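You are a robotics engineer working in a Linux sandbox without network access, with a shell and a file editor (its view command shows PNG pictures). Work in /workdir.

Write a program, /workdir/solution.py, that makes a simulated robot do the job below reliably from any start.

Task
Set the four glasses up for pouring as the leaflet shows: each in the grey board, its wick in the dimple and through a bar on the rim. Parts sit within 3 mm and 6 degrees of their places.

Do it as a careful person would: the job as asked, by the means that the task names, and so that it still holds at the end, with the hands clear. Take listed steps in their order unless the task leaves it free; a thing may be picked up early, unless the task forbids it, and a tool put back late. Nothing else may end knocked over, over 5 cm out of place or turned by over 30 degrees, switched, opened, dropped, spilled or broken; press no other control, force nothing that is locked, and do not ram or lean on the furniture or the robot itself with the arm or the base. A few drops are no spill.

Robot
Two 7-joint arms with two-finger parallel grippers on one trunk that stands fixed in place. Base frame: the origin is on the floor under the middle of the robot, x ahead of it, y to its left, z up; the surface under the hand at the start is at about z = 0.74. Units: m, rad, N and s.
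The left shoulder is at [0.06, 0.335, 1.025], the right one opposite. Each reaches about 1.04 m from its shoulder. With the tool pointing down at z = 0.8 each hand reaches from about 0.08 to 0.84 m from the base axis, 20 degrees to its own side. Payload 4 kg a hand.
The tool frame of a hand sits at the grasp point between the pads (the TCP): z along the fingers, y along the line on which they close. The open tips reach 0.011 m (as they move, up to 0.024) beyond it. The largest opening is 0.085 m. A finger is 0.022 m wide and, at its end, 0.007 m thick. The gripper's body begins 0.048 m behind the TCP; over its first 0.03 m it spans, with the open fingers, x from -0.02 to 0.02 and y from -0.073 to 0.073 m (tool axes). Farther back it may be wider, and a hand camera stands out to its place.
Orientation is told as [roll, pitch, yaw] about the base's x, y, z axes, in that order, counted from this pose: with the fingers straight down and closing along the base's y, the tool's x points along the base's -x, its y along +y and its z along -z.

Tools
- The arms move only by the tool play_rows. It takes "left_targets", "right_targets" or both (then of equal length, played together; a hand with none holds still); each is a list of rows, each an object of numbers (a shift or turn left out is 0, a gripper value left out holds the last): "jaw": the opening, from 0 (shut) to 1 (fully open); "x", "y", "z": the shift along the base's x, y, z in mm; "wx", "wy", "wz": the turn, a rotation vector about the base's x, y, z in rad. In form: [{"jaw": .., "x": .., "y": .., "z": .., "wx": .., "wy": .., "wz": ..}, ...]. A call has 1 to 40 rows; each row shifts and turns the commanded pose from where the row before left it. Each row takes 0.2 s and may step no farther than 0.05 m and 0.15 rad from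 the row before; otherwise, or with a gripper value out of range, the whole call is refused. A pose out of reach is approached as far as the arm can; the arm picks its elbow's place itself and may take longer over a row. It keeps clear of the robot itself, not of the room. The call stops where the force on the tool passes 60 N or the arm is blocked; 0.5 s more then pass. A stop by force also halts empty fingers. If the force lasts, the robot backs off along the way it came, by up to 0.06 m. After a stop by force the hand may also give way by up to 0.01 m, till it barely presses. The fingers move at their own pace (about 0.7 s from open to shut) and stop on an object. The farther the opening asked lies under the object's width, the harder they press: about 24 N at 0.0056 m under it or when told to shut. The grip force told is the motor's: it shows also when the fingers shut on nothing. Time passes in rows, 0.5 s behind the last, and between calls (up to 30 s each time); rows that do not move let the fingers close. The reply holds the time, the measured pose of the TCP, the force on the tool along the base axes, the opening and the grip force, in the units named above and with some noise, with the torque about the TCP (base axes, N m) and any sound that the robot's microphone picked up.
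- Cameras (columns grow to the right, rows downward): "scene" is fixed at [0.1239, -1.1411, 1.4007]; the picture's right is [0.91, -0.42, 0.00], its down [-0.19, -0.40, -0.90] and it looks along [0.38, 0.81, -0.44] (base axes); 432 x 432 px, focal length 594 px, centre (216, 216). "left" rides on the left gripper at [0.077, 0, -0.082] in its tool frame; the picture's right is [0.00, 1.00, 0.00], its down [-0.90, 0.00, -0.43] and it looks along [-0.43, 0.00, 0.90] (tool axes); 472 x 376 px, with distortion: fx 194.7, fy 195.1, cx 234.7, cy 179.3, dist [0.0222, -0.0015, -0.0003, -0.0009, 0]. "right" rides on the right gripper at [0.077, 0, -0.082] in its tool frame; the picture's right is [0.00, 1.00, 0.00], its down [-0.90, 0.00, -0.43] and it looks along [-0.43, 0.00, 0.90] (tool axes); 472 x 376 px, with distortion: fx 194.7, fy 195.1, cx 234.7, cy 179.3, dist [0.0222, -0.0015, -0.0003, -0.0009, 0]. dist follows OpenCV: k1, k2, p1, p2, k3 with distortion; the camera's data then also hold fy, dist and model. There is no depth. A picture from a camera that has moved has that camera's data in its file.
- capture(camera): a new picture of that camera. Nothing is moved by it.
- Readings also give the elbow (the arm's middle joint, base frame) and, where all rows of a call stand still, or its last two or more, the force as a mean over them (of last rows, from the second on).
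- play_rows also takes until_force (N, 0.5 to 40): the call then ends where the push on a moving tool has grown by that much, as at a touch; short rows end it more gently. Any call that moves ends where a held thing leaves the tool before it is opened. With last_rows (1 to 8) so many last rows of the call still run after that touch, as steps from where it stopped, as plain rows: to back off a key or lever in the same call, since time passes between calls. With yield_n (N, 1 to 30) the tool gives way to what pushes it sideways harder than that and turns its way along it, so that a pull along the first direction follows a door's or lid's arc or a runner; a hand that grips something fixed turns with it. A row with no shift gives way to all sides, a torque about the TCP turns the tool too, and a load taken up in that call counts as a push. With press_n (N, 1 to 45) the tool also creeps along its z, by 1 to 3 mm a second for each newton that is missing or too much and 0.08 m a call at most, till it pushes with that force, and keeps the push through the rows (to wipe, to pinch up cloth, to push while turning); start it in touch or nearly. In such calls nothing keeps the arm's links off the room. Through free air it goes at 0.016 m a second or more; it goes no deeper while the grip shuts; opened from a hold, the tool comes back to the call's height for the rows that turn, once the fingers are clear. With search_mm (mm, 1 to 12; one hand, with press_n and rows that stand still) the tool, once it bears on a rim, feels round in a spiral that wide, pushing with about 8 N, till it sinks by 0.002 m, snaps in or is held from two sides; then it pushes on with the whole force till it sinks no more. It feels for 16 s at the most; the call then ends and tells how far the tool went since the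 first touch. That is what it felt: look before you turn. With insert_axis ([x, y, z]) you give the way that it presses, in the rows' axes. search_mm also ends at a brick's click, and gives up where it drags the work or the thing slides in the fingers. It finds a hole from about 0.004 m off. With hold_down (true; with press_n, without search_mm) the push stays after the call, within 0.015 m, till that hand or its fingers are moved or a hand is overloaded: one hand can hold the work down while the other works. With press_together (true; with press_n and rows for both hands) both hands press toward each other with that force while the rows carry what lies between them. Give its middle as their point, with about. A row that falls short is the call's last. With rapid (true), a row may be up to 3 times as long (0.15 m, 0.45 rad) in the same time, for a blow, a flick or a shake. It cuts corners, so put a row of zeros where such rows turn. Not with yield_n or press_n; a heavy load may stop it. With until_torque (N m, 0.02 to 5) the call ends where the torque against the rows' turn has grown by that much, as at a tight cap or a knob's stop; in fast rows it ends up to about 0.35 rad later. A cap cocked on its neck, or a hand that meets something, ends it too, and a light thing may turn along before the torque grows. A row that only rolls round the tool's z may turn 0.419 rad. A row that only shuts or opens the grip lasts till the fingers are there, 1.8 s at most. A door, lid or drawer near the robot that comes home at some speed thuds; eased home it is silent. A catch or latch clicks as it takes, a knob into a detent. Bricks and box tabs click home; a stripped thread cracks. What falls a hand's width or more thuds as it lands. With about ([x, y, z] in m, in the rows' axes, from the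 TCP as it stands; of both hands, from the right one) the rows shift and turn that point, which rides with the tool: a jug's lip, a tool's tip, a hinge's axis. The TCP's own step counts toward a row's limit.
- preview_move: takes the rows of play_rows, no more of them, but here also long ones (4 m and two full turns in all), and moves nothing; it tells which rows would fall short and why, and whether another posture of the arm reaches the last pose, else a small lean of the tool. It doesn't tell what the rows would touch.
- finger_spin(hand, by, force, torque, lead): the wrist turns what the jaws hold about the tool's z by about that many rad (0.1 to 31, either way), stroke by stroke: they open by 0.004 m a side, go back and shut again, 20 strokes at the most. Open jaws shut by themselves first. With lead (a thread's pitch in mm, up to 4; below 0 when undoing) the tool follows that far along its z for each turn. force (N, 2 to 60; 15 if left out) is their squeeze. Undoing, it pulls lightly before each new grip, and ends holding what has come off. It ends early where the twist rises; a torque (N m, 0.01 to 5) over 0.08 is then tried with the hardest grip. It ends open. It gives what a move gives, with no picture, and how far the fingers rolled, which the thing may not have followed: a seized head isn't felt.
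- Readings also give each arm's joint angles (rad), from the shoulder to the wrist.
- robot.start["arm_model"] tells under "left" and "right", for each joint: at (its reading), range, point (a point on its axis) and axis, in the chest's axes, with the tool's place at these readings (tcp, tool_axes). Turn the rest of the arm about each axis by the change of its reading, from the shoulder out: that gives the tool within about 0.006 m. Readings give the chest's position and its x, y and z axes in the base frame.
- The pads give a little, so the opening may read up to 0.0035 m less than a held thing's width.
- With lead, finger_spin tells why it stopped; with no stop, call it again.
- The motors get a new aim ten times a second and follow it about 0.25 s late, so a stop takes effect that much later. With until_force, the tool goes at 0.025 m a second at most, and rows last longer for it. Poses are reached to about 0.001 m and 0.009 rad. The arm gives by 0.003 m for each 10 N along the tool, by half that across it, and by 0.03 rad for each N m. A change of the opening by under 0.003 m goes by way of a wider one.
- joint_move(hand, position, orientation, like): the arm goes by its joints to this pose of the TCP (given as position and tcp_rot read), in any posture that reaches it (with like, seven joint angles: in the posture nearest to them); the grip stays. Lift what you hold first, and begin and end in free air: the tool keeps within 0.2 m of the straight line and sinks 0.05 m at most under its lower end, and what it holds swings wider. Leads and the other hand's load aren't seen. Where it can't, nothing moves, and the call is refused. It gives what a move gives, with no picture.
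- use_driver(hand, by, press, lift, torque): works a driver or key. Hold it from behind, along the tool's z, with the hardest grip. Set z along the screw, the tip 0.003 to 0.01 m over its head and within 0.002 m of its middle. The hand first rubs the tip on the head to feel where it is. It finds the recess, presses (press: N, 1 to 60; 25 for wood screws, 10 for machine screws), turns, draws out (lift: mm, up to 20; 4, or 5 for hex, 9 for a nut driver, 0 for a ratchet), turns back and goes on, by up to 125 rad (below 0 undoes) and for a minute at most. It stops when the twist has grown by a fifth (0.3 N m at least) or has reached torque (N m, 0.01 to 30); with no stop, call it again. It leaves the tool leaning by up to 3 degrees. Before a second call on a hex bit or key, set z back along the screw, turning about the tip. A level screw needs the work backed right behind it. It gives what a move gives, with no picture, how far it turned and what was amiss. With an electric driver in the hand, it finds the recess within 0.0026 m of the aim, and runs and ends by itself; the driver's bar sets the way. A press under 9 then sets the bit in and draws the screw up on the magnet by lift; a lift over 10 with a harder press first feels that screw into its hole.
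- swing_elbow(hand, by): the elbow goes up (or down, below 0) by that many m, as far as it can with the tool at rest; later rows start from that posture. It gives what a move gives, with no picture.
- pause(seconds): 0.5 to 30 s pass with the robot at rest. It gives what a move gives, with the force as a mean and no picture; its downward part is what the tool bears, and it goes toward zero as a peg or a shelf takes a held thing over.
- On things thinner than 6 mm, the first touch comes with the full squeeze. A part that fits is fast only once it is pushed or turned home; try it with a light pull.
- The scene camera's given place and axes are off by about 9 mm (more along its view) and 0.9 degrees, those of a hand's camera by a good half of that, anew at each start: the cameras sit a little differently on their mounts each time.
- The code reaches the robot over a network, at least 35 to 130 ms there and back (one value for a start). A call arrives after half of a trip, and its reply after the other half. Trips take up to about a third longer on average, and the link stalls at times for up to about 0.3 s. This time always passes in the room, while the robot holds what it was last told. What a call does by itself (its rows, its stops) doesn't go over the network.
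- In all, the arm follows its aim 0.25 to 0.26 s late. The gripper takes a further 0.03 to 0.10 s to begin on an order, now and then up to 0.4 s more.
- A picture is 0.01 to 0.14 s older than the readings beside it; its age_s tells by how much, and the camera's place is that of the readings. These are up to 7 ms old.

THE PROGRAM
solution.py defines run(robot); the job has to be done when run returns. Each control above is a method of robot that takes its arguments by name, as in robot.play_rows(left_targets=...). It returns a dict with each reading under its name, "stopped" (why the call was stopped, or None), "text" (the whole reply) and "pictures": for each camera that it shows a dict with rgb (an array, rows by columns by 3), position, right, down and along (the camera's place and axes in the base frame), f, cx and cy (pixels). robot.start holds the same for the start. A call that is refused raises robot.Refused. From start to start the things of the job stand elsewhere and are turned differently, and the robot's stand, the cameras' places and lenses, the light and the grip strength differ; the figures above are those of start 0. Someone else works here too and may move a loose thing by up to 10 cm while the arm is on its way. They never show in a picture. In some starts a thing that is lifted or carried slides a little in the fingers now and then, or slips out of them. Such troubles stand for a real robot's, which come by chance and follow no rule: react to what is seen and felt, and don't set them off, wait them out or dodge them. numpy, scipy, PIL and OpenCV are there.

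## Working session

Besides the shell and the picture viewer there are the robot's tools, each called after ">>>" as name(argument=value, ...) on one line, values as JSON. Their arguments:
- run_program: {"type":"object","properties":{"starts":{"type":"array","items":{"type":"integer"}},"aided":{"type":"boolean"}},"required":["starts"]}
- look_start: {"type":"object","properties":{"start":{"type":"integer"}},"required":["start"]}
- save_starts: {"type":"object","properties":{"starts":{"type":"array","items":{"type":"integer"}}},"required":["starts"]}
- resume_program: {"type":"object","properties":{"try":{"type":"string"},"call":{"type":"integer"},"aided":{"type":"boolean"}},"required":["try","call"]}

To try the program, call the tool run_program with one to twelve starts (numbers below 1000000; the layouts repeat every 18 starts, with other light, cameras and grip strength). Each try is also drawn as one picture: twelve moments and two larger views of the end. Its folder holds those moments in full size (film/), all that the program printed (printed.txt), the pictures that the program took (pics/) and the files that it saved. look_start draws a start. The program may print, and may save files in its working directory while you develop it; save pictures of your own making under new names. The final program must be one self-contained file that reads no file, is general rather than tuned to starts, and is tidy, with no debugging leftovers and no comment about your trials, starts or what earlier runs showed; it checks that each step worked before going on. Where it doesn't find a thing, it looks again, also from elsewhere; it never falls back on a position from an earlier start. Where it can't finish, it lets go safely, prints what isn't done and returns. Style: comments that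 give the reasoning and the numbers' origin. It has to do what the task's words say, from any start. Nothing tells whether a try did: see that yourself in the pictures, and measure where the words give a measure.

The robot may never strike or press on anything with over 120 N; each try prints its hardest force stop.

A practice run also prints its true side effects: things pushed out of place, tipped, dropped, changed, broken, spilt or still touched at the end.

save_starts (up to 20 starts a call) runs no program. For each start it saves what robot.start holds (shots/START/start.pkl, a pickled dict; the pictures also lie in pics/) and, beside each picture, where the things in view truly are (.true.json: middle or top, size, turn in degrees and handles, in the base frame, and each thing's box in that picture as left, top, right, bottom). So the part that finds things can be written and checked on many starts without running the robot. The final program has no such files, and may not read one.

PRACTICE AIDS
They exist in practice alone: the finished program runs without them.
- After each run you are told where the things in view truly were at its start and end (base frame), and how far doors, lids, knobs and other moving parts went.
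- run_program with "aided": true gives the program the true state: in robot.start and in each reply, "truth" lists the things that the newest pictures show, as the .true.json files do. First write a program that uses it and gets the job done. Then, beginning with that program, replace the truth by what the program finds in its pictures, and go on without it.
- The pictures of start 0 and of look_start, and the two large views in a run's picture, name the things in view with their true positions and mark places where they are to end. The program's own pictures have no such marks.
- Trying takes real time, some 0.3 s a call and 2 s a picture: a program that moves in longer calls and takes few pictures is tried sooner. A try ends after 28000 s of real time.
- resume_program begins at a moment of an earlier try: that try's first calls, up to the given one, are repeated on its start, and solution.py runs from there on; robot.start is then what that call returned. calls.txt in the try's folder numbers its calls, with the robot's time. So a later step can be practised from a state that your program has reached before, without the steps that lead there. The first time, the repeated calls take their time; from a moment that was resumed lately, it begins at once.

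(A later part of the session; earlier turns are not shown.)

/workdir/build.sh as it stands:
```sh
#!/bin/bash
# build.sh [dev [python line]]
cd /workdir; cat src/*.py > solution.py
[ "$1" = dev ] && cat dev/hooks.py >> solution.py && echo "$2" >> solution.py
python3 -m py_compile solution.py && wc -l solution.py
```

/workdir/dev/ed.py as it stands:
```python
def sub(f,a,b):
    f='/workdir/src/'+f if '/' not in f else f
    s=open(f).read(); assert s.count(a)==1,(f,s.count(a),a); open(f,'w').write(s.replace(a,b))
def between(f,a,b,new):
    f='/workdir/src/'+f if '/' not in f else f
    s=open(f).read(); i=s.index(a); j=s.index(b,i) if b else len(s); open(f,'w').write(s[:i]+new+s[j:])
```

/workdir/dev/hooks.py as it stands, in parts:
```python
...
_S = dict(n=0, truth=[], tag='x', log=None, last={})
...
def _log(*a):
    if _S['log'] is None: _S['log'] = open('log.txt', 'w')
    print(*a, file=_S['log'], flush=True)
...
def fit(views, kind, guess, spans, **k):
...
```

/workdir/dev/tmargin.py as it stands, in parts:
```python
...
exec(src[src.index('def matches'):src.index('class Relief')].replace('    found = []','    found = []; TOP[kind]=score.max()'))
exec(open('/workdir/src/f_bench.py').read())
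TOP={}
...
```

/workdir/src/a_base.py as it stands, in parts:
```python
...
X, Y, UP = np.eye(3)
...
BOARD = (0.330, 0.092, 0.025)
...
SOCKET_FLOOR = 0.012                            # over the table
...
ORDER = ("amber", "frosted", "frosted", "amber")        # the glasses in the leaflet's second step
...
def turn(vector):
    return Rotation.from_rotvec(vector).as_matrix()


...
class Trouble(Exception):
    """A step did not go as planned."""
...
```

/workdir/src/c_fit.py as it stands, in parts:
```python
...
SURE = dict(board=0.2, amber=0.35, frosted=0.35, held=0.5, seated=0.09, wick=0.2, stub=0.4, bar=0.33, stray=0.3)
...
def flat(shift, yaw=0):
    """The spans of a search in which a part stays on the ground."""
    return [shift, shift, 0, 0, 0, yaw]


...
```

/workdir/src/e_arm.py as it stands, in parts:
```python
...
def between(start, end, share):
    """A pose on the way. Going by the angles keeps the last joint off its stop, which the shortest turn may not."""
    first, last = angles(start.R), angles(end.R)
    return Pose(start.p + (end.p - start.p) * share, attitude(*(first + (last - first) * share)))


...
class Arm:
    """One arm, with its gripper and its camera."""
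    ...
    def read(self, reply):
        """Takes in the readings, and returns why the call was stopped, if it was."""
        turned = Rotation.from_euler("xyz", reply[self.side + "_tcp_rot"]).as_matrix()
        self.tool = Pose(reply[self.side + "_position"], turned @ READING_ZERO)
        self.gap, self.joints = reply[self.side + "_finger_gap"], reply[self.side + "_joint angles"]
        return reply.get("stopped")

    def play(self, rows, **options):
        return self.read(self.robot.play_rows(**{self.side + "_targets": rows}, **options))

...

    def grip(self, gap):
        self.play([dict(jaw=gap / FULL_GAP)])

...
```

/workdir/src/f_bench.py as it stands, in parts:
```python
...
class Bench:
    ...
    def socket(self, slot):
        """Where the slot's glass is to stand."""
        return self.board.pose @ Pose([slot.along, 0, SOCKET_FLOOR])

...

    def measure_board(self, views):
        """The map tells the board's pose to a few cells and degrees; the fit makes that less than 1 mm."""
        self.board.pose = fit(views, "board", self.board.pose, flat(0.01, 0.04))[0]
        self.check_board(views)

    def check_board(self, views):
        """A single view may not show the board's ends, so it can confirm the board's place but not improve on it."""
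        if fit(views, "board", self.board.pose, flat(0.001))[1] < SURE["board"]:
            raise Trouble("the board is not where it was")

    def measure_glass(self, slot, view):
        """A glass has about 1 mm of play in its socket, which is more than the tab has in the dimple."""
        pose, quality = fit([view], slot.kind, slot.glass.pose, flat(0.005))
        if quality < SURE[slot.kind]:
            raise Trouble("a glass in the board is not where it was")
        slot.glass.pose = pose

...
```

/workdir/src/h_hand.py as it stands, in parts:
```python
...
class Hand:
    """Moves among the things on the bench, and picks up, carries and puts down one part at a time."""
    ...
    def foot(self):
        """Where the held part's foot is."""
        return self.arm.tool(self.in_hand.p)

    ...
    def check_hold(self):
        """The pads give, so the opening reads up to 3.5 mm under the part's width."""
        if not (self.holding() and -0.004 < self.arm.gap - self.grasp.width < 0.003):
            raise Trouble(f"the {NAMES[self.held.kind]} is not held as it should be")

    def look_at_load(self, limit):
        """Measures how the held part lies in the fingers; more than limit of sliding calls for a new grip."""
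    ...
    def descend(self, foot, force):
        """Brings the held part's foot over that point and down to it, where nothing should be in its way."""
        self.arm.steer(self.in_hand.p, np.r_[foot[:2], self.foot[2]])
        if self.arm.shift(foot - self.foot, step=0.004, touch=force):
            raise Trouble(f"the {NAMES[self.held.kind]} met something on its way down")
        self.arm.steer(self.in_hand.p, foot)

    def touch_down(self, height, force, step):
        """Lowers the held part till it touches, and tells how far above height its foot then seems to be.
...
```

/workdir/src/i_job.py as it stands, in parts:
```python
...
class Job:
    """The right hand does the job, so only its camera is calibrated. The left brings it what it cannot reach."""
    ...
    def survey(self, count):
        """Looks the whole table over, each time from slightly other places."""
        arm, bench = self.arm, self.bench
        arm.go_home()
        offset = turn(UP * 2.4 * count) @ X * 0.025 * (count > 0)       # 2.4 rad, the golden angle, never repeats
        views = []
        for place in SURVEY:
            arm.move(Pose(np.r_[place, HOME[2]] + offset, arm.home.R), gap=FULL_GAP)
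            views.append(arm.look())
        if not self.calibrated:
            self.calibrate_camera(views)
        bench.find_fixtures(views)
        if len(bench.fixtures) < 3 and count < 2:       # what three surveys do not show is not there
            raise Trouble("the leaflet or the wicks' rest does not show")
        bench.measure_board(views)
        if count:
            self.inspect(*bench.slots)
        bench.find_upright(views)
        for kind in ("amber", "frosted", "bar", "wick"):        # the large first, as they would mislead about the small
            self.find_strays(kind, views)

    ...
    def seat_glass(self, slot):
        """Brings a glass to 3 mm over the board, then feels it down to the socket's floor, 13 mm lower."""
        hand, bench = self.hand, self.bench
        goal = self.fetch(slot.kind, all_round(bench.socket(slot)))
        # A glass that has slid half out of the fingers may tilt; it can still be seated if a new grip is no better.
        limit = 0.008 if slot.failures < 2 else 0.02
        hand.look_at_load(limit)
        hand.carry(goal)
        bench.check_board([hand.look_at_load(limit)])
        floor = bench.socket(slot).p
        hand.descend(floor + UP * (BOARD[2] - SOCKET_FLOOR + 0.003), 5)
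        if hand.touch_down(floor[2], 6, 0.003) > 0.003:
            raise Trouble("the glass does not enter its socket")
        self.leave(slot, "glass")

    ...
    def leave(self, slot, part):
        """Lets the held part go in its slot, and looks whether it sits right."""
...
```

```bash
cd /workdir; export OMP_NUM_THREADS=1; cp -r src old/src_033; python3 - <<'E'
exec(open('dev/ed.py').read())
between('f_bench.py','    def measure_board','    def measure_glass','''    def measure_board(self, views, spans):
        pose, quality = fit(views, "board", self.board.pose, spans)
        if quality < SURE["board"]:
            raise Trouble("the board is not where it was")
        self.board.pose = pose

''')
sub('i_job.py','''        bench.measure_board(views)
''','''        bench.measure_board(views, flat(0.01, 0.04))       # the map is good to a few cells and degrees
''')
between('i_job.py','        bench.check_board(','        self.leave(slot, "glass")','''        # This one view may not show the board's ends, so it may shift the board only by the survey's error.
        bench.measure_board([hand.look_at_load(limit)], flat(0.001))
        floor = bench.socket(slot).p
        hand.descend(floor + UP * (BOARD[2] - SOCKET_FLOOR + 0.003), 5)
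        above = hand.touch_down(floor[2], 6, 0.003)
        # The socket has 1 mm of play, no more than the error of measuring, so the glass may land on its edge.
        if above > 0.003:
            self.arm.feel_for_hole(0.004, 6)
            hand.check_hold()
            above = hand.foot[2] - floor[2]
        if above > 0.003:
            raise Trouble("the glass does not enter its socket")
''')
sub('e_arm.py','''    def grip(self, gap):
''','''    def feel_for_hole(self, width, force):
        """Presses down and feels round in a spiral till the load sinks in."""
        self.play([dict(z=0)] * 3, press_n=force, search_mm=width * 1000, insert_axis=[0, 0, -1])

    def grip(self, gap):
''')
E
cat >> dev/hooks.py <<'E'

# deliberate misses of the socket
MISS = 0
_descend = Hand.descend
def _descend2(s, foot, force):
    if MISS and s.held.kind in ORDER:
        _S['miss'] = _S.get('miss', 0) + 1; off = turn(UP * (2.2 * _S['miss'] + s.arm.robot.start['right_position'][0] * 1e3)) @ X * MISS
        _log('N MISS', off * 1e3); foot = foot + off
    return _descend(s, foot, force)
Hand.descend = _descend2
_play = Arm.play
def _play2(s, rows, **k):
    r = _play(s, rows, **k)
    if 'search_mm' in k: _log('N SEARCH', s.robot.o['text'][:400].replace('\n', ' | '))
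    return r
Arm.play = _play2
class _Stop(Exception): pass
_stand = Job.stand_wick
def _stand2(s, slot):
    if MISS: raise _Stop()
    return _stand(s, slot)
Job.stand_wick = _stand2
_run3 = run
def run(robot):
    try: _run3(robot)
    except _Stop: pass
E
./build.sh dev "ROUNDS = 4; MISS = 0.0022"; awk 'length>120{print FILENAME": "FNR}' src/*.py
```

```text
1771 solution.py
```

>>> run_program(starts=[220,204], aided=true)

```text
start 220: the program ran to its end; ended at 334 s after 191 calls; force stops 0; side effects: none; picture: runs/035_start220/film.png
truly, at the start (base frame, m): amber glass middle [0.501, -0.011, 0.769], turned 166.0 degrees; tabbed wick middle [0.499, -0.086, 0.795], turned -87.0 degrees; wick bar middle [0.439, -0.15, 0.747], turned -78.0 degrees; frosted glass middle [0.637, 0.049, 0.769], turned -3.0 degrees; tabbed wick middle [0.501, -0.128, 0.795], turned -87.0 degrees; wick bar middle [0.734, -0.508, 0.747], turned -23.0 degrees; frosted glass middle [0.454, 0.123, 0.769], turned -136.0 degrees; tabbed wick middle [0.503, -0.17, 0.795], turned -87.0 degrees; wick bar middle [0.603, -0.402, 0.747], turned -21.0 degrees; amber glass middle [0.832, 0.045, 0.769], turned 137.0 degrees; tabbed wick middle [0.505, -0.212, 0.795], turned -87.0 degrees; wick bar middle [0.687, -0.416, 0.747], turned 77.0 degrees; wick rest middle [0.502, -0.149, 0.746], turned -87.0 degrees; pouring board middle [0.63, -0.17, 0.752], turned -90.0 degrees; gift tray middle [0.602, 0.375, 0.755], turned -90.0 degrees; leaflet middle [0.848, -0.223, 0.873], turned -95.0 degrees
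truly, at the end (base frame, m): amber glass middle [0.631, -0.049, 0.781], turned -163.0 degrees; tabbed wick middle [0.499, -0.086, 0.795], turned -87.0 degrees; wick bar middle [0.439, -0.15, 0.747], turned -78.0 degrees; frosted glass middle [0.629, -0.13, 0.781], turned -4.0 degrees; tabbed wick middle [0.501, -0.128, 0.795], turned -87.0 degrees; wick bar middle [0.734, -0.508, 0.747], turned -23.0 degrees; frosted glass middle [0.63, -0.211, 0.781], turned -89.0 degrees; tabbed wick middle [0.503, -0.17, 0.795], turned -87.0 degrees; wick bar middle [0.603, -0.402, 0.747], turned -21.0 degrees; amber glass middle [0.631, -0.29, 0.781], turned -117.0 degrees; tabbed wick middle [0.505, -0.212, 0.795], turned -87.0 degrees; wick bar middle [0.687, -0.416, 0.747], turned 77.0 degrees; wick rest middle [0.502, -0.149, 0.746], turned -87.0 degrees; pouring board middle [0.63, -0.17, 0.752], turned -90.0 degrees; leaflet middle [0.848, -0.223, 0.873], turned -95.0 degrees; gift tray middle [0.602, 0.375, 0.755], turned -90.0 degrees

start 204: the program ran to its end; ended at 263 s after 161 calls; force stops 0; side effects: none; picture: runs/035_start204/film.png
truly, at the start (base frame, m): amber glass middle [0.569, 0.14, 0.769], turned -23.0 degrees; tabbed wick middle [0.62, -0.191, 0.795], turned -103.0 degrees; wick bar middle [0.729, -0.412, 0.747], turned 3.0 degrees; frosted glass middle [0.592, -0.028, 0.769], turned -52.0 degrees; tabbed wick middle [0.61, -0.232, 0.795], turned -103.0 degrees; wick bar middle [0.847, -0.346, 0.747], turned -78.0 degrees; frosted glass middle [0.69, 0.097, 0.769], turned 174.0 degrees; tabbed wick middle [0.601, -0.273, 0.795], turned -103.0 degrees; wick bar middle [0.61, -0.445, 0.747], turned 134.0 degrees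; amber glass middle [0.886, 0.122, 0.769], turned -131.0 degrees; tabbed wick middle [0.592, -0.314, 0.795], turned -103.0 degrees; wick bar middle [0.53, -0.389, 0.747], turned -106.0 degrees; wick rest middle [0.606, -0.252, 0.746], turned -103.0 degrees; pouring board middle [0.73, -0.17, 0.752], turned -90.0 degrees; gift tray middle [0.702, 0.375, 0.755], turned -90.0 degrees
truly, at the end (base frame, m): amber glass middle [0.731, -0.05, 0.781], turned -26.0 degrees; tabbed wick middle [0.62, -0.191, 0.795], turned -103.0 degrees; wick bar middle [0.729, -0.412, 0.747], turned 3.0 degrees; frosted glass middle [0.729, -0.13, 0.781], turned -7.0 degrees; tabbed wick middle [0.61, -0.232, 0.795], turned -103.0 degrees; wick bar middle [0.847, -0.346, 0.747], turned -78.0 degrees; frosted glass middle [0.73, -0.211, 0.781], turned -142.0 degrees; tabbed wick middle [0.601, -0.273, 0.795], turned -103.0 degrees; wick bar middle [0.61, -0.445, 0.747], turned 134.0 degrees; amber glass middle [0.729, -0.29, 0.781], turned -116.0 degrees; tabbed wick middle [0.592, -0.314, 0.795], turned -103.0 degrees; wick bar middle [0.53, -0.389, 0.747], turned -106.0 degrees; pouring board middle [0.73, -0.17, 0.752], turned -90.0 degrees; wick rest middle [0.606, -0.252, 0.746], turned -103.0 degrees; leaflet middle [0.999, -0.238, 0.873], turned -85.0 degrees
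```

```bash
cd /workdir; for r in runs/035*; do echo == $r; grep -B1 "MISS\|SEARCH\|touch_down\|PRINT" $r/log.txt | grep -v "^--" | sed -E 's/J=\[[^]]*\]//; s/ +/ /g' | cut -c1-330; done
```

```text
== runs/035_start204
N measure_board board [ 729.4 -169.7 740. ] tilt 0 d=0.2 q=0.46 err [-0.6 0.3 0.5] ttilt 0 dyaw -0.0
N MISS [2.1 0.6 0. ]
 #60 play_ n=10 t=106.3 [730.9 -49.9 814.3] [ 0.1 14.9 -0.2] gap=48.8 F=[-0.9, -0.1, -0.3] stopped in row 5 (right hand): the force on the tool changed cmd [ 0. 0. -27.1] HELD amber [ 0. -0.4 0.6] tilt 1
N touch_down amber 9.4
 #61 play_ n=3 t=109.4 [729.2 -50.4 804.2] [-0.5 14.7 -0.1] gap=48.8 F=[0.2, -0.3, -0.3] stopped in row 3 (right hand): it sank and bears again, or i cmd [0 0 0] HELD amber [-0.2 0.1 0.7] tilt 1
N SEARCH time: 109.4 | left_position: [0.3314, 0.4497, 1.0496] | left_tcp_rot: [0.0, 0.001, 0.0] | left_contact_force: [-0.3, 0.1, -0.4] | left_mean force: [-0.23, 0.07, 0.01] | left_wrist_torque: [0.0, -0.06, -0.03] | left_finger_gap: 0.0852 | left_gripper_force: 0.0 | left_joint angles: [-1.587, 0.635, -1.881, 1.838, 0.6, 1.53
N measure_board board [ 729.4 -170.3 740. ] tilt 0 d=0.5 q=0.41 err [-0.6 -0.3 0.5] ttilt 0 dyaw -0.0
N MISS [-1.7 1.4 0. ]
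 #95 play_ n=10 t=156.3 [ 728. -131.3 799.2] [45. 15. -0.] gap=48.7 F=[1.5, -0.8, 1.1] stopped in row 9 (right hand): the force on the tool changed cmd [ 0. 0. -27.] HELD frosted [ 1.2 -0.1 1.4] tilt 0
N touch_down frosted -1.4
N measure_board board [ 729.5 -170.4 740. ] tilt 0 d=0.2 q=0.45 err [-0.5 -0.4 0.5] ttilt 0 dyaw -0.0
N MISS [-0.1 -2.2 0. ]
 #124 play_ n=10 t=203.1 [ 728.5 -212.8 799.1] [44.7 15.2 -0. ] gap=49.7 F=[-0.1, 2.5, -0.5] stopped in row 9 (right hand): the force on the tool changed cmd [ 0. 0. -27.9] HELD frosted [0.6 0.3 2.2] tilt 0
N touch_down frosted -2.2
N measure_board board [ 729.6 -170.4 740. ] tilt 0 d=0.0 q=0.55 err [-0.4 -0.4 0.5] ttilt 0 dyaw -0.0
N MISS [1.8 1.2 0. ]
 #152 play_ n=10 t=248.3 [ 726.5 -293.8 805.4] [45.2 45. 0. ] gap=49.6 F=[-1.8, -1.5, -1.8] stopped in row 5 (right hand): the force on the tool changed cmd [ 0. 0. -27.6] HELD amber [-0.3 -0.7 0.7] tilt 0
N touch_down amber 8.3
 #153 play_ n=3 t=251.3 [ 725. -293.8 796.8] [45.1 45.7 -0.2] gap=49.6 F=[-0.7, 0.1, -0.3] stopped in row 3 (right hand): it sank and bears again, or i cmd [0 0 0] HELD amber [0.1 0.2 0.3] tilt 1
N SEARCH time: 251.3 | left_position: [0.3314, 0.4497, 1.0496] | left_tcp_rot: [0.0, 0.001, 0.0] | left_contact_force: [0.4, 0.0, 0.2] | left_mean force: [0.06, -0.12, -0.04] | left_wrist_torque: [-0.02, -0.01, -0.04] | left_finger_gap: 0.0852 | left_gripper_force: 0.1 | left_joint angles: [-1.585, 0.637, -1.883, 1.838, 0.602, 1
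== runs/035_start220
N measure_board board [ 630.4 -169.3 740. ] tilt 0 d=0.2 q=0.43 err [0.4 0.7 0.5] ttilt 0 dyaw -0.0
N MISS [2.2 0.5 0. ]
 #62 play_ n=10 t=107.8 [629.2 -49.1 799.8] [ 0.1 15.2 -0.3] gap=50.1 F=[0.0, -0.3, 0.8] stopped in row 9 (right hand): the force on the tool changed cmd [ 0. 0. -27.2] HELD amber [-0.2 -0.3 1.7] tilt 1
N touch_down amber -1.7
N measure_board board [ 630.5 -169.9 740. ] tilt 0 d=0.6 q=0.45 err [0.5 0.1 0.5] ttilt 0 dyaw -0.0
N MISS [-1.6 1.5 0. ]
 #96 play_ n=10 t=161.4 [ 627.7 -131.1 799.1] [45.1 15.2 -0.3] gap=49.3 F=[2.9, -1.6, 1.3] stopped in row 9 (right hand): the force on the tool changed cmd [ 0. 0. -28.2] HELD frosted [-0.1 -1.1 0.3] tilt 0
N touch_down frosted -0.3
N measure_board board [ 630.2 -170.2 740. ] tilt 0 d=0.4 q=0.46 err [ 0.2 -0.2 0.5] ttilt 0 dyaw -0.0
N MISS [-0.2 -2.2 0. ]
 #137 play_ n=10 t=219.0 [ 628.5 -213.1 799. ] [45. 15.5 0.4] gap=49.5 F=[1.4, 2.1, 0.2] stopped in row 8 (right hand): the force on the tool changed cmd [ 0. 0. -27.8] HELD frosted [-0.1 -0.4 0.6] tilt 1
N touch_down frosted -0.6
N measure_board board [ 630.3 -169.8 740. ] tilt 0 d=0.4 q=0.47 err [0.3 0.2 0.5] ttilt 0 dyaw -0.0
N MISS [1.9 1.1 0. ]
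 #182 play_ n=10 t=319.6 [ 629.8 -290.3 799.4] [45.1 14.6 -0. ] gap=49.6 F=[-1.3, -1.3, 0.9] stopped in row 8 (right hand): the force on the tool changed cmd [ 0. 0. -27.9] HELD amber [-0.1 -0.1 0.6] tilt 0
N touch_down amber -0.6
```

```bash
cd /workdir; ./build.sh; cp solution.py old/final_036.py; grep -c "hooks\|pickle\|open(\|truth\|check_board" solution.py; sed -n '/def seat_glass/,/def hover/p' solution.py
```

```text
1593 solution.py
0
    def seat_glass(self, slot):
        """Brings a glass to 3 mm over the board, then feels it down to the socket's floor, 13 mm lower."""
        hand, bench = self.hand, self.bench
        goal = self.fetch(slot.kind, all_round(bench.socket(slot)))
        # A glass that has slid half out of the fingers may tilt; it can still be seated if a new grip is no better.
        limit = 0.008 if slot.failures < 2 else 0.02
        hand.look_at_load(limit)
        hand.carry(goal)
        # This one view may not show the board's ends, so it may shift the board only by the survey's error.
        bench.measure_board([hand.look_at_load(limit)], flat(0.001))
        floor = bench.socket(slot).p
        hand.descend(floor + UP * (BOARD[2] - SOCKET_FLOOR + 0.003), 5)
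        above = hand.touch_down(floor[2], 6, 0.003)
        # The socket has 1 mm of play, no more than the error of measuring, so the glass may land on its edge.
        if above > 0.003:
            self.arm.feel_for_hole(0.004, 6)
            hand.check_hold()
            above = hand.foot[2] - floor[2]
        if above > 0.003:
            raise Trouble("the glass does not enter its socket")
        self.leave(slot, "glass")

    def hover(self, slot, goal, height, limit):
```

>>> run_program(starts=[302,303,305,306,308,309,310,311,312,313,314,317])

```text
start 302: the program ran to its end; ended at 751 s after 473 calls; force stops 0; side effects: none; picture: runs/036_start302/film.png
truly, at the start (base frame, m): amber glass middle [0.425, -0.038, 0.769], turned 141.0 degrees; tabbed wick middle [0.509, -0.141, 0.795], turned -84.0 degrees; wick bar middle [0.541, -0.391, 0.747], turned -90.0 degrees; frosted glass middle [0.734, 0.095, 0.769], turned 178.0 degrees; tabbed wick middle [0.513, -0.183, 0.795], turned -84.0 degrees; wick bar middle [0.516, -0.507, 0.747], turned 34.0 degrees; frosted glass middle [0.484, 0.073, 0.769], turned -155.0 degrees; tabbed wick middle [0.517, -0.225, 0.795], turned -84.0 degrees; wick bar middle [0.647, -0.391, 0.747], turned 126.0 degrees; amber glass middle [0.537, -0.044, 0.769], turned 80.0 degrees; tabbed wick middle [0.521, -0.266, 0.795], turned -84.0 degrees; wick bar middle [0.747, -0.458, 0.747], turned -8.0 degrees; wick rest middle [0.515, -0.204, 0.746], turned -84.0 degrees; pouring board middle [0.63, -0.17, 0.752], turned -90.0 degrees; gift tray middle [0.602, 0.375, 0.755], turned -90.0 degrees; leaflet middle [0.86, -0.201, 0.873], turned -91.0 degrees
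truly, at the end (base frame, m): amber glass middle [0.631, -0.29, 0.781], turned -173.0 degrees; tabbed wick middle [0.631, -0.05, 0.803], turned -41.0 degrees; wick bar middle [0.631, -0.05, 0.811], turned -180.0 degrees; frosted glass middle [0.629, -0.211, 0.781], turned -136.0 degrees; tabbed wick middle [0.631, -0.13, 0.803], turned -41.0 degrees; wick bar middle [0.628, -0.212, 0.811], turned 0.0 degrees; frosted glass middle [0.631, -0.13, 0.781], turned -110.0 degrees; tabbed wick middle [0.629, -0.211, 0.803], turned -40.0 degrees; wick bar middle [0.631, -0.131, 0.811], turned 0.0 degrees; amber glass middle [0.63, -0.05, 0.781], turned 105.0 degrees; tabbed wick middle [0.631, -0.29, 0.803], turned -83.0 degrees; wick bar middle [0.631, -0.29, 0.811], turned 0.0 degrees; wick rest middle [0.515, -0.204, 0.746], turned -84.0 degrees; pouring board middle [0.63, -0.17, 0.752], turned -90.0 degrees; gift tray middle [0.602, 0.375, 0.755], turned -90.0 degrees; leaflet middle [0.86, -0.201, 0.873], turned -91.0 degrees
Setback: the amber glass is not where it was
All four glasses are set up.

start 303: the program ran to its end; ended at 732 s after 452 calls; force stops 0; side effects: none; picture: runs/036_start303/film.png
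truly, at the start (base frame, m): amber glass middle [0.442, 0.044, 0.769], turned 59.0 degrees; tabbed wick middle [0.47, -0.084, 0.795], turned -98.0 degrees; wick bar middle [0.424, -0.314, 0.747], turned -134.0 degrees; frosted glass middle [0.683, -0.028, 0.769], turned 75.0 degrees; tabbed wick middle [0.465, -0.126, 0.795], turned -98.0 degrees; wick bar middle [0.523, -0.41, 0.747], turned 3.0 degrees; frosted glass middle [0.771, 0.093, 0.769], turned -33.0 degrees; tabbed wick middle [0.459, -0.167, 0.795], turned -98.0 degrees; wick bar middle [0.627, -0.328, 0.747], turned -24.0 degrees; amber glass middle [0.653, 0.166, 0.769], turned 152.0 degrees; tabbed wick middle [0.453, -0.209, 0.795], turned -98.0 degrees; wick bar middle [0.539, -0.482, 0.747], turned -105.0 degrees; wick rest middle [0.462, -0.147, 0.746], turned -98.0 degrees; gift tray middle [0.552, 0.425, 0.755], turned -90.0 degrees; pouring board middle [0.58, -0.12, 0.752], turned -90.0 degrees; purple wax rose middle [0.77, 0.38, 0.759], turned -90.0 degrees
truly, at the end (base frame, m): amber glass middle [0.581, -0.001, 0.781], turned 58.0 degrees; tabbed wick middle [0.581, -0.001, 0.803], turned -160.0 degrees; wick bar middle [0.58, -0.001, 0.811], turned -180.0 degrees; frosted glass middle [0.58, -0.081, 0.781], turned 120.0 degrees; tabbed wick middle [0.579, -0.081, 0.803], turned -41.0 degrees; wick bar middle [0.58, -0.161, 0.811], turned 0.0 degrees; frosted glass middle [0.58, -0.161, 0.781], turned 42.0 degrees; tabbed wick middle [0.58, -0.241, 0.803], turned -101.0 degrees; wick bar middle [0.58, -0.241, 0.811], turned 180.0 degrees; amber glass middle [0.58, -0.241, 0.781], turned -177.0 degrees; tabbed wick middle [0.58, -0.161, 0.803], turned -139.0 degrees; wick bar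 middle [0.579, -0.081, 0.811], turned -180.0 degrees; wick rest middle [0.462, -0.146, 0.746], turned -98.0 degrees; pouring board middle [0.58, -0.12, 0.752], turned -90.0 degrees; gift tray middle [0.552, 0.425, 0.755], turned -90.0 degrees; leaflet middle [0.858, -0.184, 0.873], turned -82.0 degrees
All four glasses are set up.

start 305: the program ran to its end; ended at 829 s after 534 calls; force stops 0; side effects: none; picture: runs/036_start305/film.png
truly, at the start (base frame, m): amber glass middle [0.498, 0.053, 0.769], turned 132.0 degrees; tabbed wick middle [0.554, -0.184, 0.795], turned -98.0 degrees; wick bar middle [0.659, -0.521, 0.747], turned -120.0 degrees; frosted glass middle [0.535, -0.07, 0.769], turned -109.0 degrees; tabbed wick middle [0.548, -0.225, 0.795], turned -98.0 degrees; wick bar middle [0.548, -0.522, 0.747], turned -11.0 degrees; frosted glass middle [0.595, 0.034, 0.769], turned 129.0 degrees; tabbed wick middle [0.542, -0.267, 0.795], turned -98.0 degrees; wick bar middle [0.517, -0.416, 0.747], turned 150.0 degrees; amber glass middle [0.741, 0.033, 0.769], turned 76.0 degrees; tabbed wick middle [0.536, -0.308, 0.795], turned -98.0 degrees; wick bar middle [0.777, -0.21, 0.747], turned -118.0 degrees; wick rest middle [0.545, -0.246, 0.746], turned -98.0 degrees; pouring board middle [0.68, -0.22, 0.752], turned -90.0 degrees; gift tray middle [0.652, 0.325, 0.755], turned -90.0 degrees
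truly, at the end (base frame, m): amber glass middle [0.681, -0.34, 0.781], turned 177.0 degrees; tabbed wick middle [0.679, -0.102, 0.803], turned -160.0 degrees; wick bar middle [0.68, -0.262, 0.811], turned -180.0 degrees; frosted glass middle [0.68, -0.181, 0.781], turned -64.0 degrees; tabbed wick middle [0.68, -0.181, 0.803], turned -40.0 degrees; wick bar middle [0.681, -0.182, 0.811], turned 0.0 degrees; frosted glass middle [0.68, -0.261, 0.781], turned 173.0 degrees; tabbed wick middle [0.681, -0.34, 0.803], turned -101.0 degrees; wick bar middle [0.679, -0.101, 0.811], turned -180.0 degrees; amber glass middle [0.679, -0.101, 0.781], turned 76.0 degrees; tabbed wick middle [0.68, -0.262, 0.803], turned -140.0 degrees; wick bar middle [0.681, -0.34, 0.811], turned 180.0 degrees; wick rest middle [0.545, -0.246, 0.746], turned -98.0 degrees; pouring board middle [0.68, -0.22, 0.752], turned -90.0 degrees
All four glasses are set up.

start 306: the program ran to its end; ended at 695 s after 444 calls; force stops 0; side effects: none; picture: runs/036_start306/film.png
truly, at the start (base frame, m): amber glass middle [0.575, 0.211, 0.769], turned -14.0 degrees; tabbed wick middle [0.577, -0.096, 0.795], turned -77.0 degrees; wick bar middle [0.615, -0.353, 0.747], turned -116.0 degrees; frosted glass middle [0.595, -0.002, 0.769], turned 153.0 degrees; tabbed wick middle [0.587, -0.137, 0.795], turned -77.0 degrees; wick bar middle [0.525, -0.341, 0.747], turned 103.0 degrees; frosted glass middle [0.696, 0.104, 0.769], turned -132.0 degrees; tabbed wick middle [0.596, -0.178, 0.795], turned -77.0 degrees; wick bar middle [0.596, -0.444, 0.747], turned 122.0 degrees; amber glass middle [0.842, -0.06, 0.769], turned 80.0 degrees; tabbed wick middle [0.605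, -0.219, 0.795], turned -77.0 degrees; wick bar middle [0.853, -0.334, 0.747], turned 94.0 degrees; wick rest middle [0.591, -0.157, 0.746], turned -77.0 degrees; gift tray middle [0.702, 0.425, 0.755], turned -90.0 degrees; pouring board middle [0.73, -0.12, 0.752], turned -90.0 degrees
truly, at the end (base frame, m): amber glass middle [0.73, -0.241, 0.781], turned 32.0 degrees; tabbed wick middle [0.732, 0.0, 0.803], turned -33.0 degrees; wick bar middle [0.731, 0.0, 0.811], turned 180.0 degrees; frosted glass middle [0.73, -0.081, 0.781], turned -162.0 degrees; tabbed wick middle [0.73, -0.08, 0.803], turned -33.0 degrees; wick bar middle [0.73, -0.16, 0.811], turned 180.0 degrees; frosted glass middle [0.73, -0.161, 0.781], turned -87.0 degrees; tabbed wick middle [0.731, -0.161, 0.804], turned -48.0 degrees; wick bar middle [0.73, -0.241, 0.811], turned 180.0 degrees; amber glass middle [0.731, 0.0, 0.781], turned 80.0 degrees; tabbed wick middle [0.731, -0.241, 0.804], turned -78.0 degrees; wick bar middle [0.729, -0.081, 0.811], turned 180.0 degrees; wick rest middle [0.591, -0.157, 0.746], turned -77.0 degrees; pouring board middle [0.73, -0.12, 0.752], turned -90.0 degrees
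All four glasses are set up.

start 308: the program ran to its end; ended at 742 s after 472 calls; force stops 0; side effects: none; picture: runs/036_start308/film.png
truly, at the start (base frame, m): amber glass middle [0.728, -0.107, 0.769], turned -159.0 degrees; tabbed wick middle [0.457, -0.123, 0.795], turned -70.0 degrees; wick bar middle [0.629, -0.546, 0.747], turned -143.0 degrees; frosted glass middle [0.624, 0.078, 0.769], turned -116.0 degrees; tabbed wick middle [0.472, -0.162, 0.795], turned -70.0 degrees; wick bar middle [0.72, -0.487, 0.747], turned -131.0 degrees; frosted glass middle [0.467, -0.027, 0.769], turned 116.0 degrees; tabbed wick middle [0.486, -0.201, 0.795], turned -70.0 degrees; wick bar middle [0.53, -0.336, 0.747], turned -110.0 degrees; amber glass middle [0.526, 0.067, 0.769], turned -76.0 degrees; tabbed wick middle [0.501, -0.241, 0.795], turned -70.0 degrees; wick bar middle [0.601, -0.471, 0.747], turned 159.0 degrees; pouring board middle [0.63, -0.22, 0.752], turned -90.0 degrees; wick rest middle [0.479, -0.182, 0.746], turned -70.0 degrees; gift tray middle [0.602, 0.325, 0.755], turned -90.0 degrees; purple wax rose middle [0.82, 0.28, 0.759], turned -90.0 degrees
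truly, at the end (base frame, m): amber glass middle [0.63, -0.1, 0.781], turned -159.0 degrees; tabbed wick middle [0.63, -0.1, 0.803], turned -40.0 degrees; wick bar middle [0.629, -0.342, 0.811], turned 180.0 degrees; frosted glass middle [0.63, -0.26, 0.781], turned -80.0 degrees; tabbed wick middle [0.63, -0.18, 0.804], turned -40.0 degrees; wick bar middle [0.63, -0.261, 0.811], turned 180.0 degrees; frosted glass middle [0.629, -0.18, 0.781], turned 161.0 degrees; tabbed wick middle [0.63, -0.261, 0.803], turned -40.0 degrees; wick bar middle [0.63, -0.1, 0.811], turned -180.0 degrees; amber glass middle [0.629, -0.341, 0.781], turned -31.0 degrees; tabbed wick middle [0.63, -0.341, 0.804], turned -70.0 degrees; wick bar middle [0.628, -0.18, 0.811], turned -180.0 degrees; wick rest middle [0.479, -0.182, 0.746], turned -69.0 degrees; pouring board middle [0.63, -0.22, 0.752], turned -90.0 degrees; gift tray middle [0.602, 0.325, 0.755], turned -90.0 degrees
Setback: the frosted glass is not where it was
All four glasses are set up.

start 309: the program ran to its end; ended at 715 s after 455 calls; force stops 0; side effects: none; picture: runs/036_start309/film.png
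truly, at the start (base frame, m): amber glass middle [0.756, 0.033, 0.769], turned -109.0 degrees; tabbed wick middle [0.591, -0.262, 0.795], turned -90.0 degrees; wick bar middle [0.516, -0.298, 0.747], turned 8.0 degrees; frosted glass middle [0.486, -0.062, 0.769], turned 63.0 degrees; tabbed wick middle [0.591, -0.304, 0.795], turned -90.0 degrees; wick bar middle [0.569, -0.5, 0.747], turned -96.0 degrees; frosted glass middle [0.573, -0.055, 0.769], turned 146.0 degrees; tabbed wick middle [0.59, -0.346, 0.795], turned -90.0 degrees; wick bar middle [0.699, -0.464, 0.747], turned 67.0 degrees; amber glass middle [0.505, 0.028, 0.769], turned -117.0 degrees; tabbed wick middle [0.59, -0.388, 0.795], turned -90.0 degrees; wick bar middle [0.72, -0.553, 0.747], turned 14.0 degrees; wick rest middle [0.59, -0.325, 0.746], turned -90.0 degrees; gift tray middle [0.652, 0.325, 0.755], turned -90.0 degrees; pouring board middle [0.68, -0.22, 0.752], turned -90.0 degrees
truly, at the end (base frame, m): amber glass middle [0.68, -0.1, 0.781], turned -124.0 degrees; tabbed wick middle [0.681, -0.1, 0.803], turned -45.0 degrees; wick bar middle [0.681, -0.1, 0.811], turned 0.0 degrees; frosted glass middle [0.679, -0.261, 0.781], turned -59.0 degrees; tabbed wick middle [0.679, -0.181, 0.803], turned -44.0 degrees; wick bar middle [0.68, -0.341, 0.811], turned -180.0 degrees; frosted glass middle [0.679, -0.181, 0.781], turned -168.0 degrees; tabbed wick middle [0.679, -0.262, 0.803], turned -46.0 degrees; wick bar middle [0.679, -0.181, 0.811], turned 0.0 degrees; amber glass middle [0.68, -0.341, 0.781], turned -27.0 degrees; tabbed wick middle [0.68, -0.341, 0.803], turned -113.0 degrees; wick bar middle [0.679, -0.262, 0.811], turned 0.0 degrees; wick rest middle [0.591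, -0.324, 0.746], turned -90.0 degrees; pouring board middle [0.68, -0.22, 0.752], turned -90.0 degrees
All four glasses are set up.

start 310: the program ran to its end; ended at 778 s after 465 calls; force stops 0; side effects: none; picture: runs/036_start310/film.png
truly, at the start (base frame, m): amber glass middle [0.501, -0.011, 0.769], turned 166.0 degrees; tabbed wick middle [0.499, -0.086, 0.795], turned -87.0 degrees; wick bar middle [0.439, -0.15, 0.747], turned -78.0 degrees; frosted glass middle [0.637, 0.049, 0.769], turned -3.0 degrees; tabbed wick middle [0.501, -0.128, 0.795], turned -87.0 degrees; wick bar middle [0.734, -0.508, 0.747], turned -23.0 degrees; frosted glass middle [0.454, 0.123, 0.769], turned -136.0 degrees; tabbed wick middle [0.503, -0.17, 0.795], turned -87.0 degrees; wick bar middle [0.603, -0.402, 0.747], turned -21.0 degrees; amber glass middle [0.832, 0.045, 0.769], turned 137.0 degrees; tabbed wick middle [0.505, -0.212, 0.795], turned -87.0 degrees; wick bar middle [0.687, -0.416, 0.747], turned 77.0 degrees; wick rest middle [0.502, -0.149, 0.746], turned -87.0 degrees; pouring board middle [0.63, -0.17, 0.752], turned -90.0 degrees; gift tray middle [0.602, 0.375, 0.755], turned -90.0 degrees; leaflet middle [0.848, -0.223, 0.873], turned -95.0 degrees
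truly, at the end (base frame, m): amber glass middle [0.63, -0.051, 0.781], turned -164.0 degrees; tabbed wick middle [0.631, -0.051, 0.803], turned -42.0 degrees; wick bar middle [0.631, -0.051, 0.811], turned 0.0 degrees; frosted glass middle [0.63, -0.13, 0.781], turned 71.0 degrees; tabbed wick middle [0.63, -0.131, 0.803], turned -42.0 degrees; wick bar middle [0.63, -0.291, 0.811], turned 0.0 degrees; frosted glass middle [0.63, -0.211, 0.781], turned -91.0 degrees; tabbed wick middle [0.63, -0.211, 0.803], turned -41.0 degrees; wick bar middle [0.63, -0.13, 0.811], turned 0.0 degrees; amber glass middle [0.63, -0.29, 0.781], turned -118.0 degrees; tabbed wick middle [0.631, -0.29, 0.804], turned -87.0 degrees; wick bar middle [0.629, -0.211, 0.811], turned 179.0 degrees; wick rest middle [0.502, -0.149, 0.746], turned -87.0 degrees; pouring board middle [0.63, -0.17, 0.752], turned -90.0 degrees; gift tray middle [0.602, 0.375, 0.755], turned -90.0 degrees; leaflet middle [0.848, -0.223, 0.873], turned -95.0 degrees
All four glasses are set up.

start 311: the program ran to its end; ended at 697 s after 446 calls; force stops 0; side effects: none; picture: runs/036_start311/film.png
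truly, at the start (base frame, m): amber glass middle [0.478, -0.006, 0.769], turned -94.0 degrees; tabbed wick middle [0.46, -0.115, 0.795], turned -74.0 degrees; wick bar middle [0.688, -0.406, 0.747], turned 11.0 degrees; frosted glass middle [0.482, 0.197, 0.769], turned 164.0 degrees; tabbed wick middle [0.471, -0.155, 0.795], turned -74.0 degrees; wick bar middle [0.541, -0.471, 0.747], turned -65.0 degrees; frosted glass middle [0.605, 0.12, 0.769], turned 35.0 degrees; tabbed wick middle [0.483, -0.195, 0.795], turned -74.0 degrees; wick bar middle [0.504, -0.335, 0.747], turned 138.0 degrees; amber glass middle [0.689, 0.146, 0.769], turned 12.0 degrees; tabbed wick middle [0.495, -0.236, 0.795], turned -74.0 degrees; wick bar middle [0.623, -0.349, 0.747], turned -96.0 degrees; wick rest middle [0.477, -0.175, 0.746], turned -74.0 degrees; gift tray middle [0.602, 0.425, 0.755], turned -90.0 degrees; pouring board middle [0.63, -0.12, 0.752], turned -90.0 degrees; purple wax rose middle [0.82, 0.38, 0.759], turned -90.0 degrees
truly, at the end (base frame, m): amber glass middle [0.63, 0.0, 0.781], turned -94.0 degrees; tabbed wick middle [0.63, 0.0, 0.804], turned -44.0 degrees; wick bar middle [0.63, -0.079, 0.811], turned 0.0 degrees; frosted glass middle [0.629, -0.16, 0.781], turned -151.0 degrees; tabbed wick middle [0.631, -0.08, 0.803], turned -43.0 degrees; wick bar middle [0.631, -0.241, 0.811], turned 0.0 degrees; frosted glass middle [0.631, -0.08, 0.781], turned 80.0 degrees; tabbed wick middle [0.629, -0.16, 0.803], turned -44.0 degrees; wick bar middle [0.63, -0.001, 0.811], turned 180.0 degrees; amber glass middle [0.63, -0.241, 0.781], turned 27.0 degrees; wick bar middle [0.628, -0.16, 0.811], turned 180.0 degrees; wick rest middle [0.477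, -0.175, 0.746], turned -74.0 degrees; pouring board middle [0.63, -0.12, 0.752], turned -90.0 degrees; gift tray middle [0.602, 0.425, 0.755], turned -90.0 degrees
All four glasses are set up.

start 312: the program ran to its end; ended at 678 s after 435 calls; force stops 0; side effects: none; picture: runs/036_start312/film.png
truly, at the start (base frame, m): amber glass middle [0.569, 0.14, 0.769], turned -23.0 degrees; tabbed wick middle [0.62, -0.191, 0.795], turned -103.0 degrees; wick bar middle [0.729, -0.412, 0.747], turned 3.0 degrees; frosted glass middle [0.592, -0.028, 0.769], turned -52.0 degrees; tabbed wick middle [0.61, -0.232, 0.795], turned -103.0 degrees; wick bar middle [0.847, -0.346, 0.747], turned -78.0 degrees; frosted glass middle [0.69, 0.097, 0.769], turned 174.0 degrees; tabbed wick middle [0.601, -0.273, 0.795], turned -103.0 degrees; wick bar middle [0.61, -0.445, 0.747], turned 134.0 degrees; amber glass middle [0.886, 0.122, 0.769], turned -131.0 degrees; tabbed wick middle [0.592, -0.314, 0.795], turned -103.0 degrees; wick bar middle [0.53, -0.389, 0.747], turned -106.0 degrees; wick rest middle [0.606, -0.252, 0.746], turned -103.0 degrees; gift tray middle [0.702, 0.375, 0.755], turned -90.0 degrees; pouring board middle [0.73, -0.17, 0.752], turned -90.0 degrees
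truly, at the end (base frame, m): amber glass middle [0.731, -0.05, 0.781], turned -23.0 degrees; tabbed wick middle [0.731, -0.051, 0.803], turned -42.0 degrees; wick bar middle [0.732, -0.05, 0.811], turned 0.0 degrees; frosted glass middle [0.73, -0.13, 0.781], turned -7.0 degrees; tabbed wick middle [0.731, -0.13, 0.803], turned -163.0 degrees; wick bar middle [0.73, -0.13, 0.811], turned 0.0 degrees; frosted glass middle [0.73, -0.211, 0.781], turned -142.0 degrees; tabbed wick middle [0.73, -0.211, 0.804], turned -42.0 degrees; wick bar middle [0.729, -0.211, 0.811], turned 180.0 degrees; amber glass middle [0.73, -0.291, 0.781], turned -116.0 degrees; tabbed wick middle [0.731, -0.291, 0.803], turned -102.0 degrees; wick bar middle [0.73, -0.291, 0.811], turned -180.0 degrees; wick rest middle [0.605, -0.252, 0.746], turned -103.0 degrees; pouring board middle [0.73, -0.17, 0.752], turned -90.0 degrees
All four glasses are set up.

start 313: the program ran to its end; ended at 667 s after 435 calls; force stops 0; side effects: none; picture: runs/036_start313/film.png
truly, at the start (base frame, m): amber glass middle [0.547, 0.066, 0.769], turned -150.0 degrees; tabbed wick middle [0.554, -0.142, 0.795], turned -104.0 degrees; wick bar middle [0.649, -0.373, 0.747], turned 79.0 degrees; frosted glass middle [0.659, 0.183, 0.769], turned -65.0 degrees; tabbed wick middle [0.544, -0.183, 0.795], turned -104.0 degrees; wick bar middle [0.526, -0.384, 0.747], turned -2.0 degrees; frosted glass middle [0.57, 0.197, 0.769], turned 179.0 degrees; tabbed wick middle [0.534, -0.224, 0.795], turned -104.0 degrees; wick bar middle [0.831, -0.357, 0.747], turned -17.0 degrees; amber glass middle [0.695, 0.097, 0.769], turned -125.0 degrees; tabbed wick middle [0.524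, -0.265, 0.795], turned -104.0 degrees; wick bar middle [0.576, -0.462, 0.747], turned 19.0 degrees; wick rest middle [0.539, -0.203, 0.746], turned -104.0 degrees; pouring board middle [0.68, -0.12, 0.752], turned -90.0 degrees; gift tray middle [0.652, 0.425, 0.755], turned -90.0 degrees
truly, at the end (base frame, m): amber glass middle [0.681, 0.0, 0.781], turned -149.0 degrees; tabbed wick middle [0.682, 0.0, 0.804], turned -162.0 degrees; wick bar middle [0.679, -0.159, 0.811], turned 0.0 degrees; frosted glass middle [0.679, -0.161, 0.781], turned -81.0 degrees; tabbed wick middle [0.68, -0.08, 0.804], turned -163.0 degrees; wick bar middle [0.679, -0.079, 0.811], turned 0.0 degrees; frosted glass middle [0.68, -0.08, 0.781], turned -135.0 degrees; tabbed wick middle [0.681, -0.241, 0.804], turned -104.0 degrees; wick bar middle [0.682, 0.001, 0.811], turned 0.0 degrees; amber glass middle [0.681, -0.241, 0.781], turned -124.0 degrees; tabbed wick middle [0.679, -0.161, 0.804], turned -134.0 degrees; wick bar middle [0.68, -0.24, 0.811], turned 0.0 degrees; wick rest middle [0.539, -0.203, 0.746], turned -104.0 degrees; pouring board middle [0.68, -0.12, 0.752], turned -90.0 degrees; gift tray middle [0.652, 0.425, 0.755], turned -90.0 degrees
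All four glasses are set up.

start 314: the program ran to its end; ended at 798 s after 500 calls; force stops 0; side effects: none; picture: runs/036_start314/film.png
truly, at the start (base frame, m): amber glass middle [0.514, 0.097, 0.769], turned -6.0 degrees; tabbed wick middle [0.537, -0.087, 0.795], turned -96.0 degrees; wick bar middle [0.485, -0.316, 0.747], turned -177.0 degrees; frosted glass middle [0.691, 0.108, 0.769], turned -167.0 degrees; tabbed wick middle [0.533, -0.129, 0.795], turned -96.0 degrees; wick bar middle [0.627, -0.439, 0.747], turned -173.0 degrees; frosted glass middle [0.611, 0.173, 0.769], turned 38.0 degrees; tabbed wick middle [0.528, -0.171, 0.795], turned -96.0 degrees; wick bar middle [0.734, -0.426, 0.747], turned 133.0 degrees; amber glass middle [0.778, 0.146, 0.769], turned -60.0 degrees; tabbed wick middle [0.524, -0.213, 0.795], turned -96.0 degrees; wick bar middle [0.626, -0.343, 0.747], turned -166.0 degrees; wick rest middle [0.53, -0.15, 0.746], turned -96.0 degrees; pouring board middle [0.63, -0.12, 0.752], turned -90.0 degrees; gift tray middle [0.602, 0.425, 0.755], turned -90.0 degrees; leaflet middle [0.893, -0.145, 0.873], turned -96.0 degrees
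truly, at the end (base frame, m): amber glass middle [0.631, 0.0, 0.781], turned -6.0 degrees; tabbed wick middle [0.631, 0.001, 0.803], turned -158.0 degrees; wick bar middle [0.631, 0.0, 0.811], turned 180.0 degrees; frosted glass middle [0.63, -0.081, 0.781], turned -121.0 degrees; tabbed wick middle [0.629, -0.081, 0.803], turned -36.0 degrees; wick bar middle [0.629, -0.161, 0.811], turned -180.0 degrees; frosted glass middle [0.63, -0.161, 0.781], turned 83.0 degrees; tabbed wick middle [0.629, -0.161, 0.803], turned -37.0 degrees; wick bar middle [0.63, -0.241, 0.811], turned 180.0 degrees; amber glass middle [0.63, -0.24, 0.781], turned -31.0 degrees; tabbed wick middle [0.631, -0.241, 0.803], turned -98.0 degrees; wick bar middle [0.629, -0.081, 0.811], turned -180.0 degrees; wick rest middle [0.53, -0.15, 0.746], turned -96.0 degrees; pouring board middle [0.63, -0.12, 0.752], turned -90.0 degrees; gift tray middle [0.602, 0.425, 0.755], turned -90.0 degrees
All four glasses are set up.

start 317: the program ran to its end; ended at 697 s after 440 calls; force stops 0; side effects: none; picture: runs/036_start317/film.png
truly, at the start (base frame, m): amber glass middle [0.694, 0.051, 0.769], turned 147.0 degrees; tabbed wick middle [0.555, -0.215, 0.795], turned -87.0 degrees; wick bar middle [0.811, -0.286, 0.747], turned 78.0 degrees; frosted glass middle [0.596, -0.1, 0.769], turned 21.0 degrees; tabbed wick middle [0.557, -0.257, 0.795], turned -87.0 degrees; wick bar middle [0.762, -0.478, 0.747], turned 116.0 degrees; frosted glass middle [0.604, 0.021, 0.769], turned -36.0 degrees; tabbed wick middle [0.559, -0.299, 0.795], turned -87.0 degrees; wick bar middle [0.688, -0.502, 0.747], turned 22.0 degrees; amber glass middle [0.801, 0.057, 0.769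], turned -44.0 degrees; tabbed wick middle [0.562, -0.341, 0.795], turned -87.0 degrees; wick bar middle [0.557, -0.542, 0.747], turned -2.0 degrees; wick rest middle [0.558, -0.278, 0.746], turned -87.0 degrees; pouring board middle [0.73, -0.22, 0.752], turned -90.0 degrees
truly, at the end (base frame, m): amber glass middle [0.73, -0.101, 0.781], turned 148.0 degrees; tabbed wick middle [0.73, -0.101, 0.803], turned -42.0 degrees; wick bar middle [0.73, -0.339, 0.811], turned 180.0 degrees; frosted glass middle [0.73, -0.18, 0.781], turned 66.0 degrees; tabbed wick middle [0.731, -0.18, 0.803], turned -42.0 degrees; wick bar middle [0.731, -0.18, 0.811], turned -180.0 degrees; frosted glass middle [0.73, -0.261, 0.781], turned 9.0 degrees; tabbed wick middle [0.731, -0.261, 0.803], turned -42.0 degrees; wick bar middle [0.73, -0.101, 0.811], turned 0.0 degrees; amber glass middle [0.731, -0.34, 0.781], turned -14.0 degrees; tabbed wick middle [0.731, -0.34, 0.804], turned -86.0 degrees; wick bar middle [0.73, -0.26, 0.811], turned 0.0 degrees; wick rest middle [0.559, -0.277, 0.746], turned -87.0 degrees; pouring board middle [0.73, -0.22, 0.752], turned -90.0 degrees
All four glasses are set up.
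```

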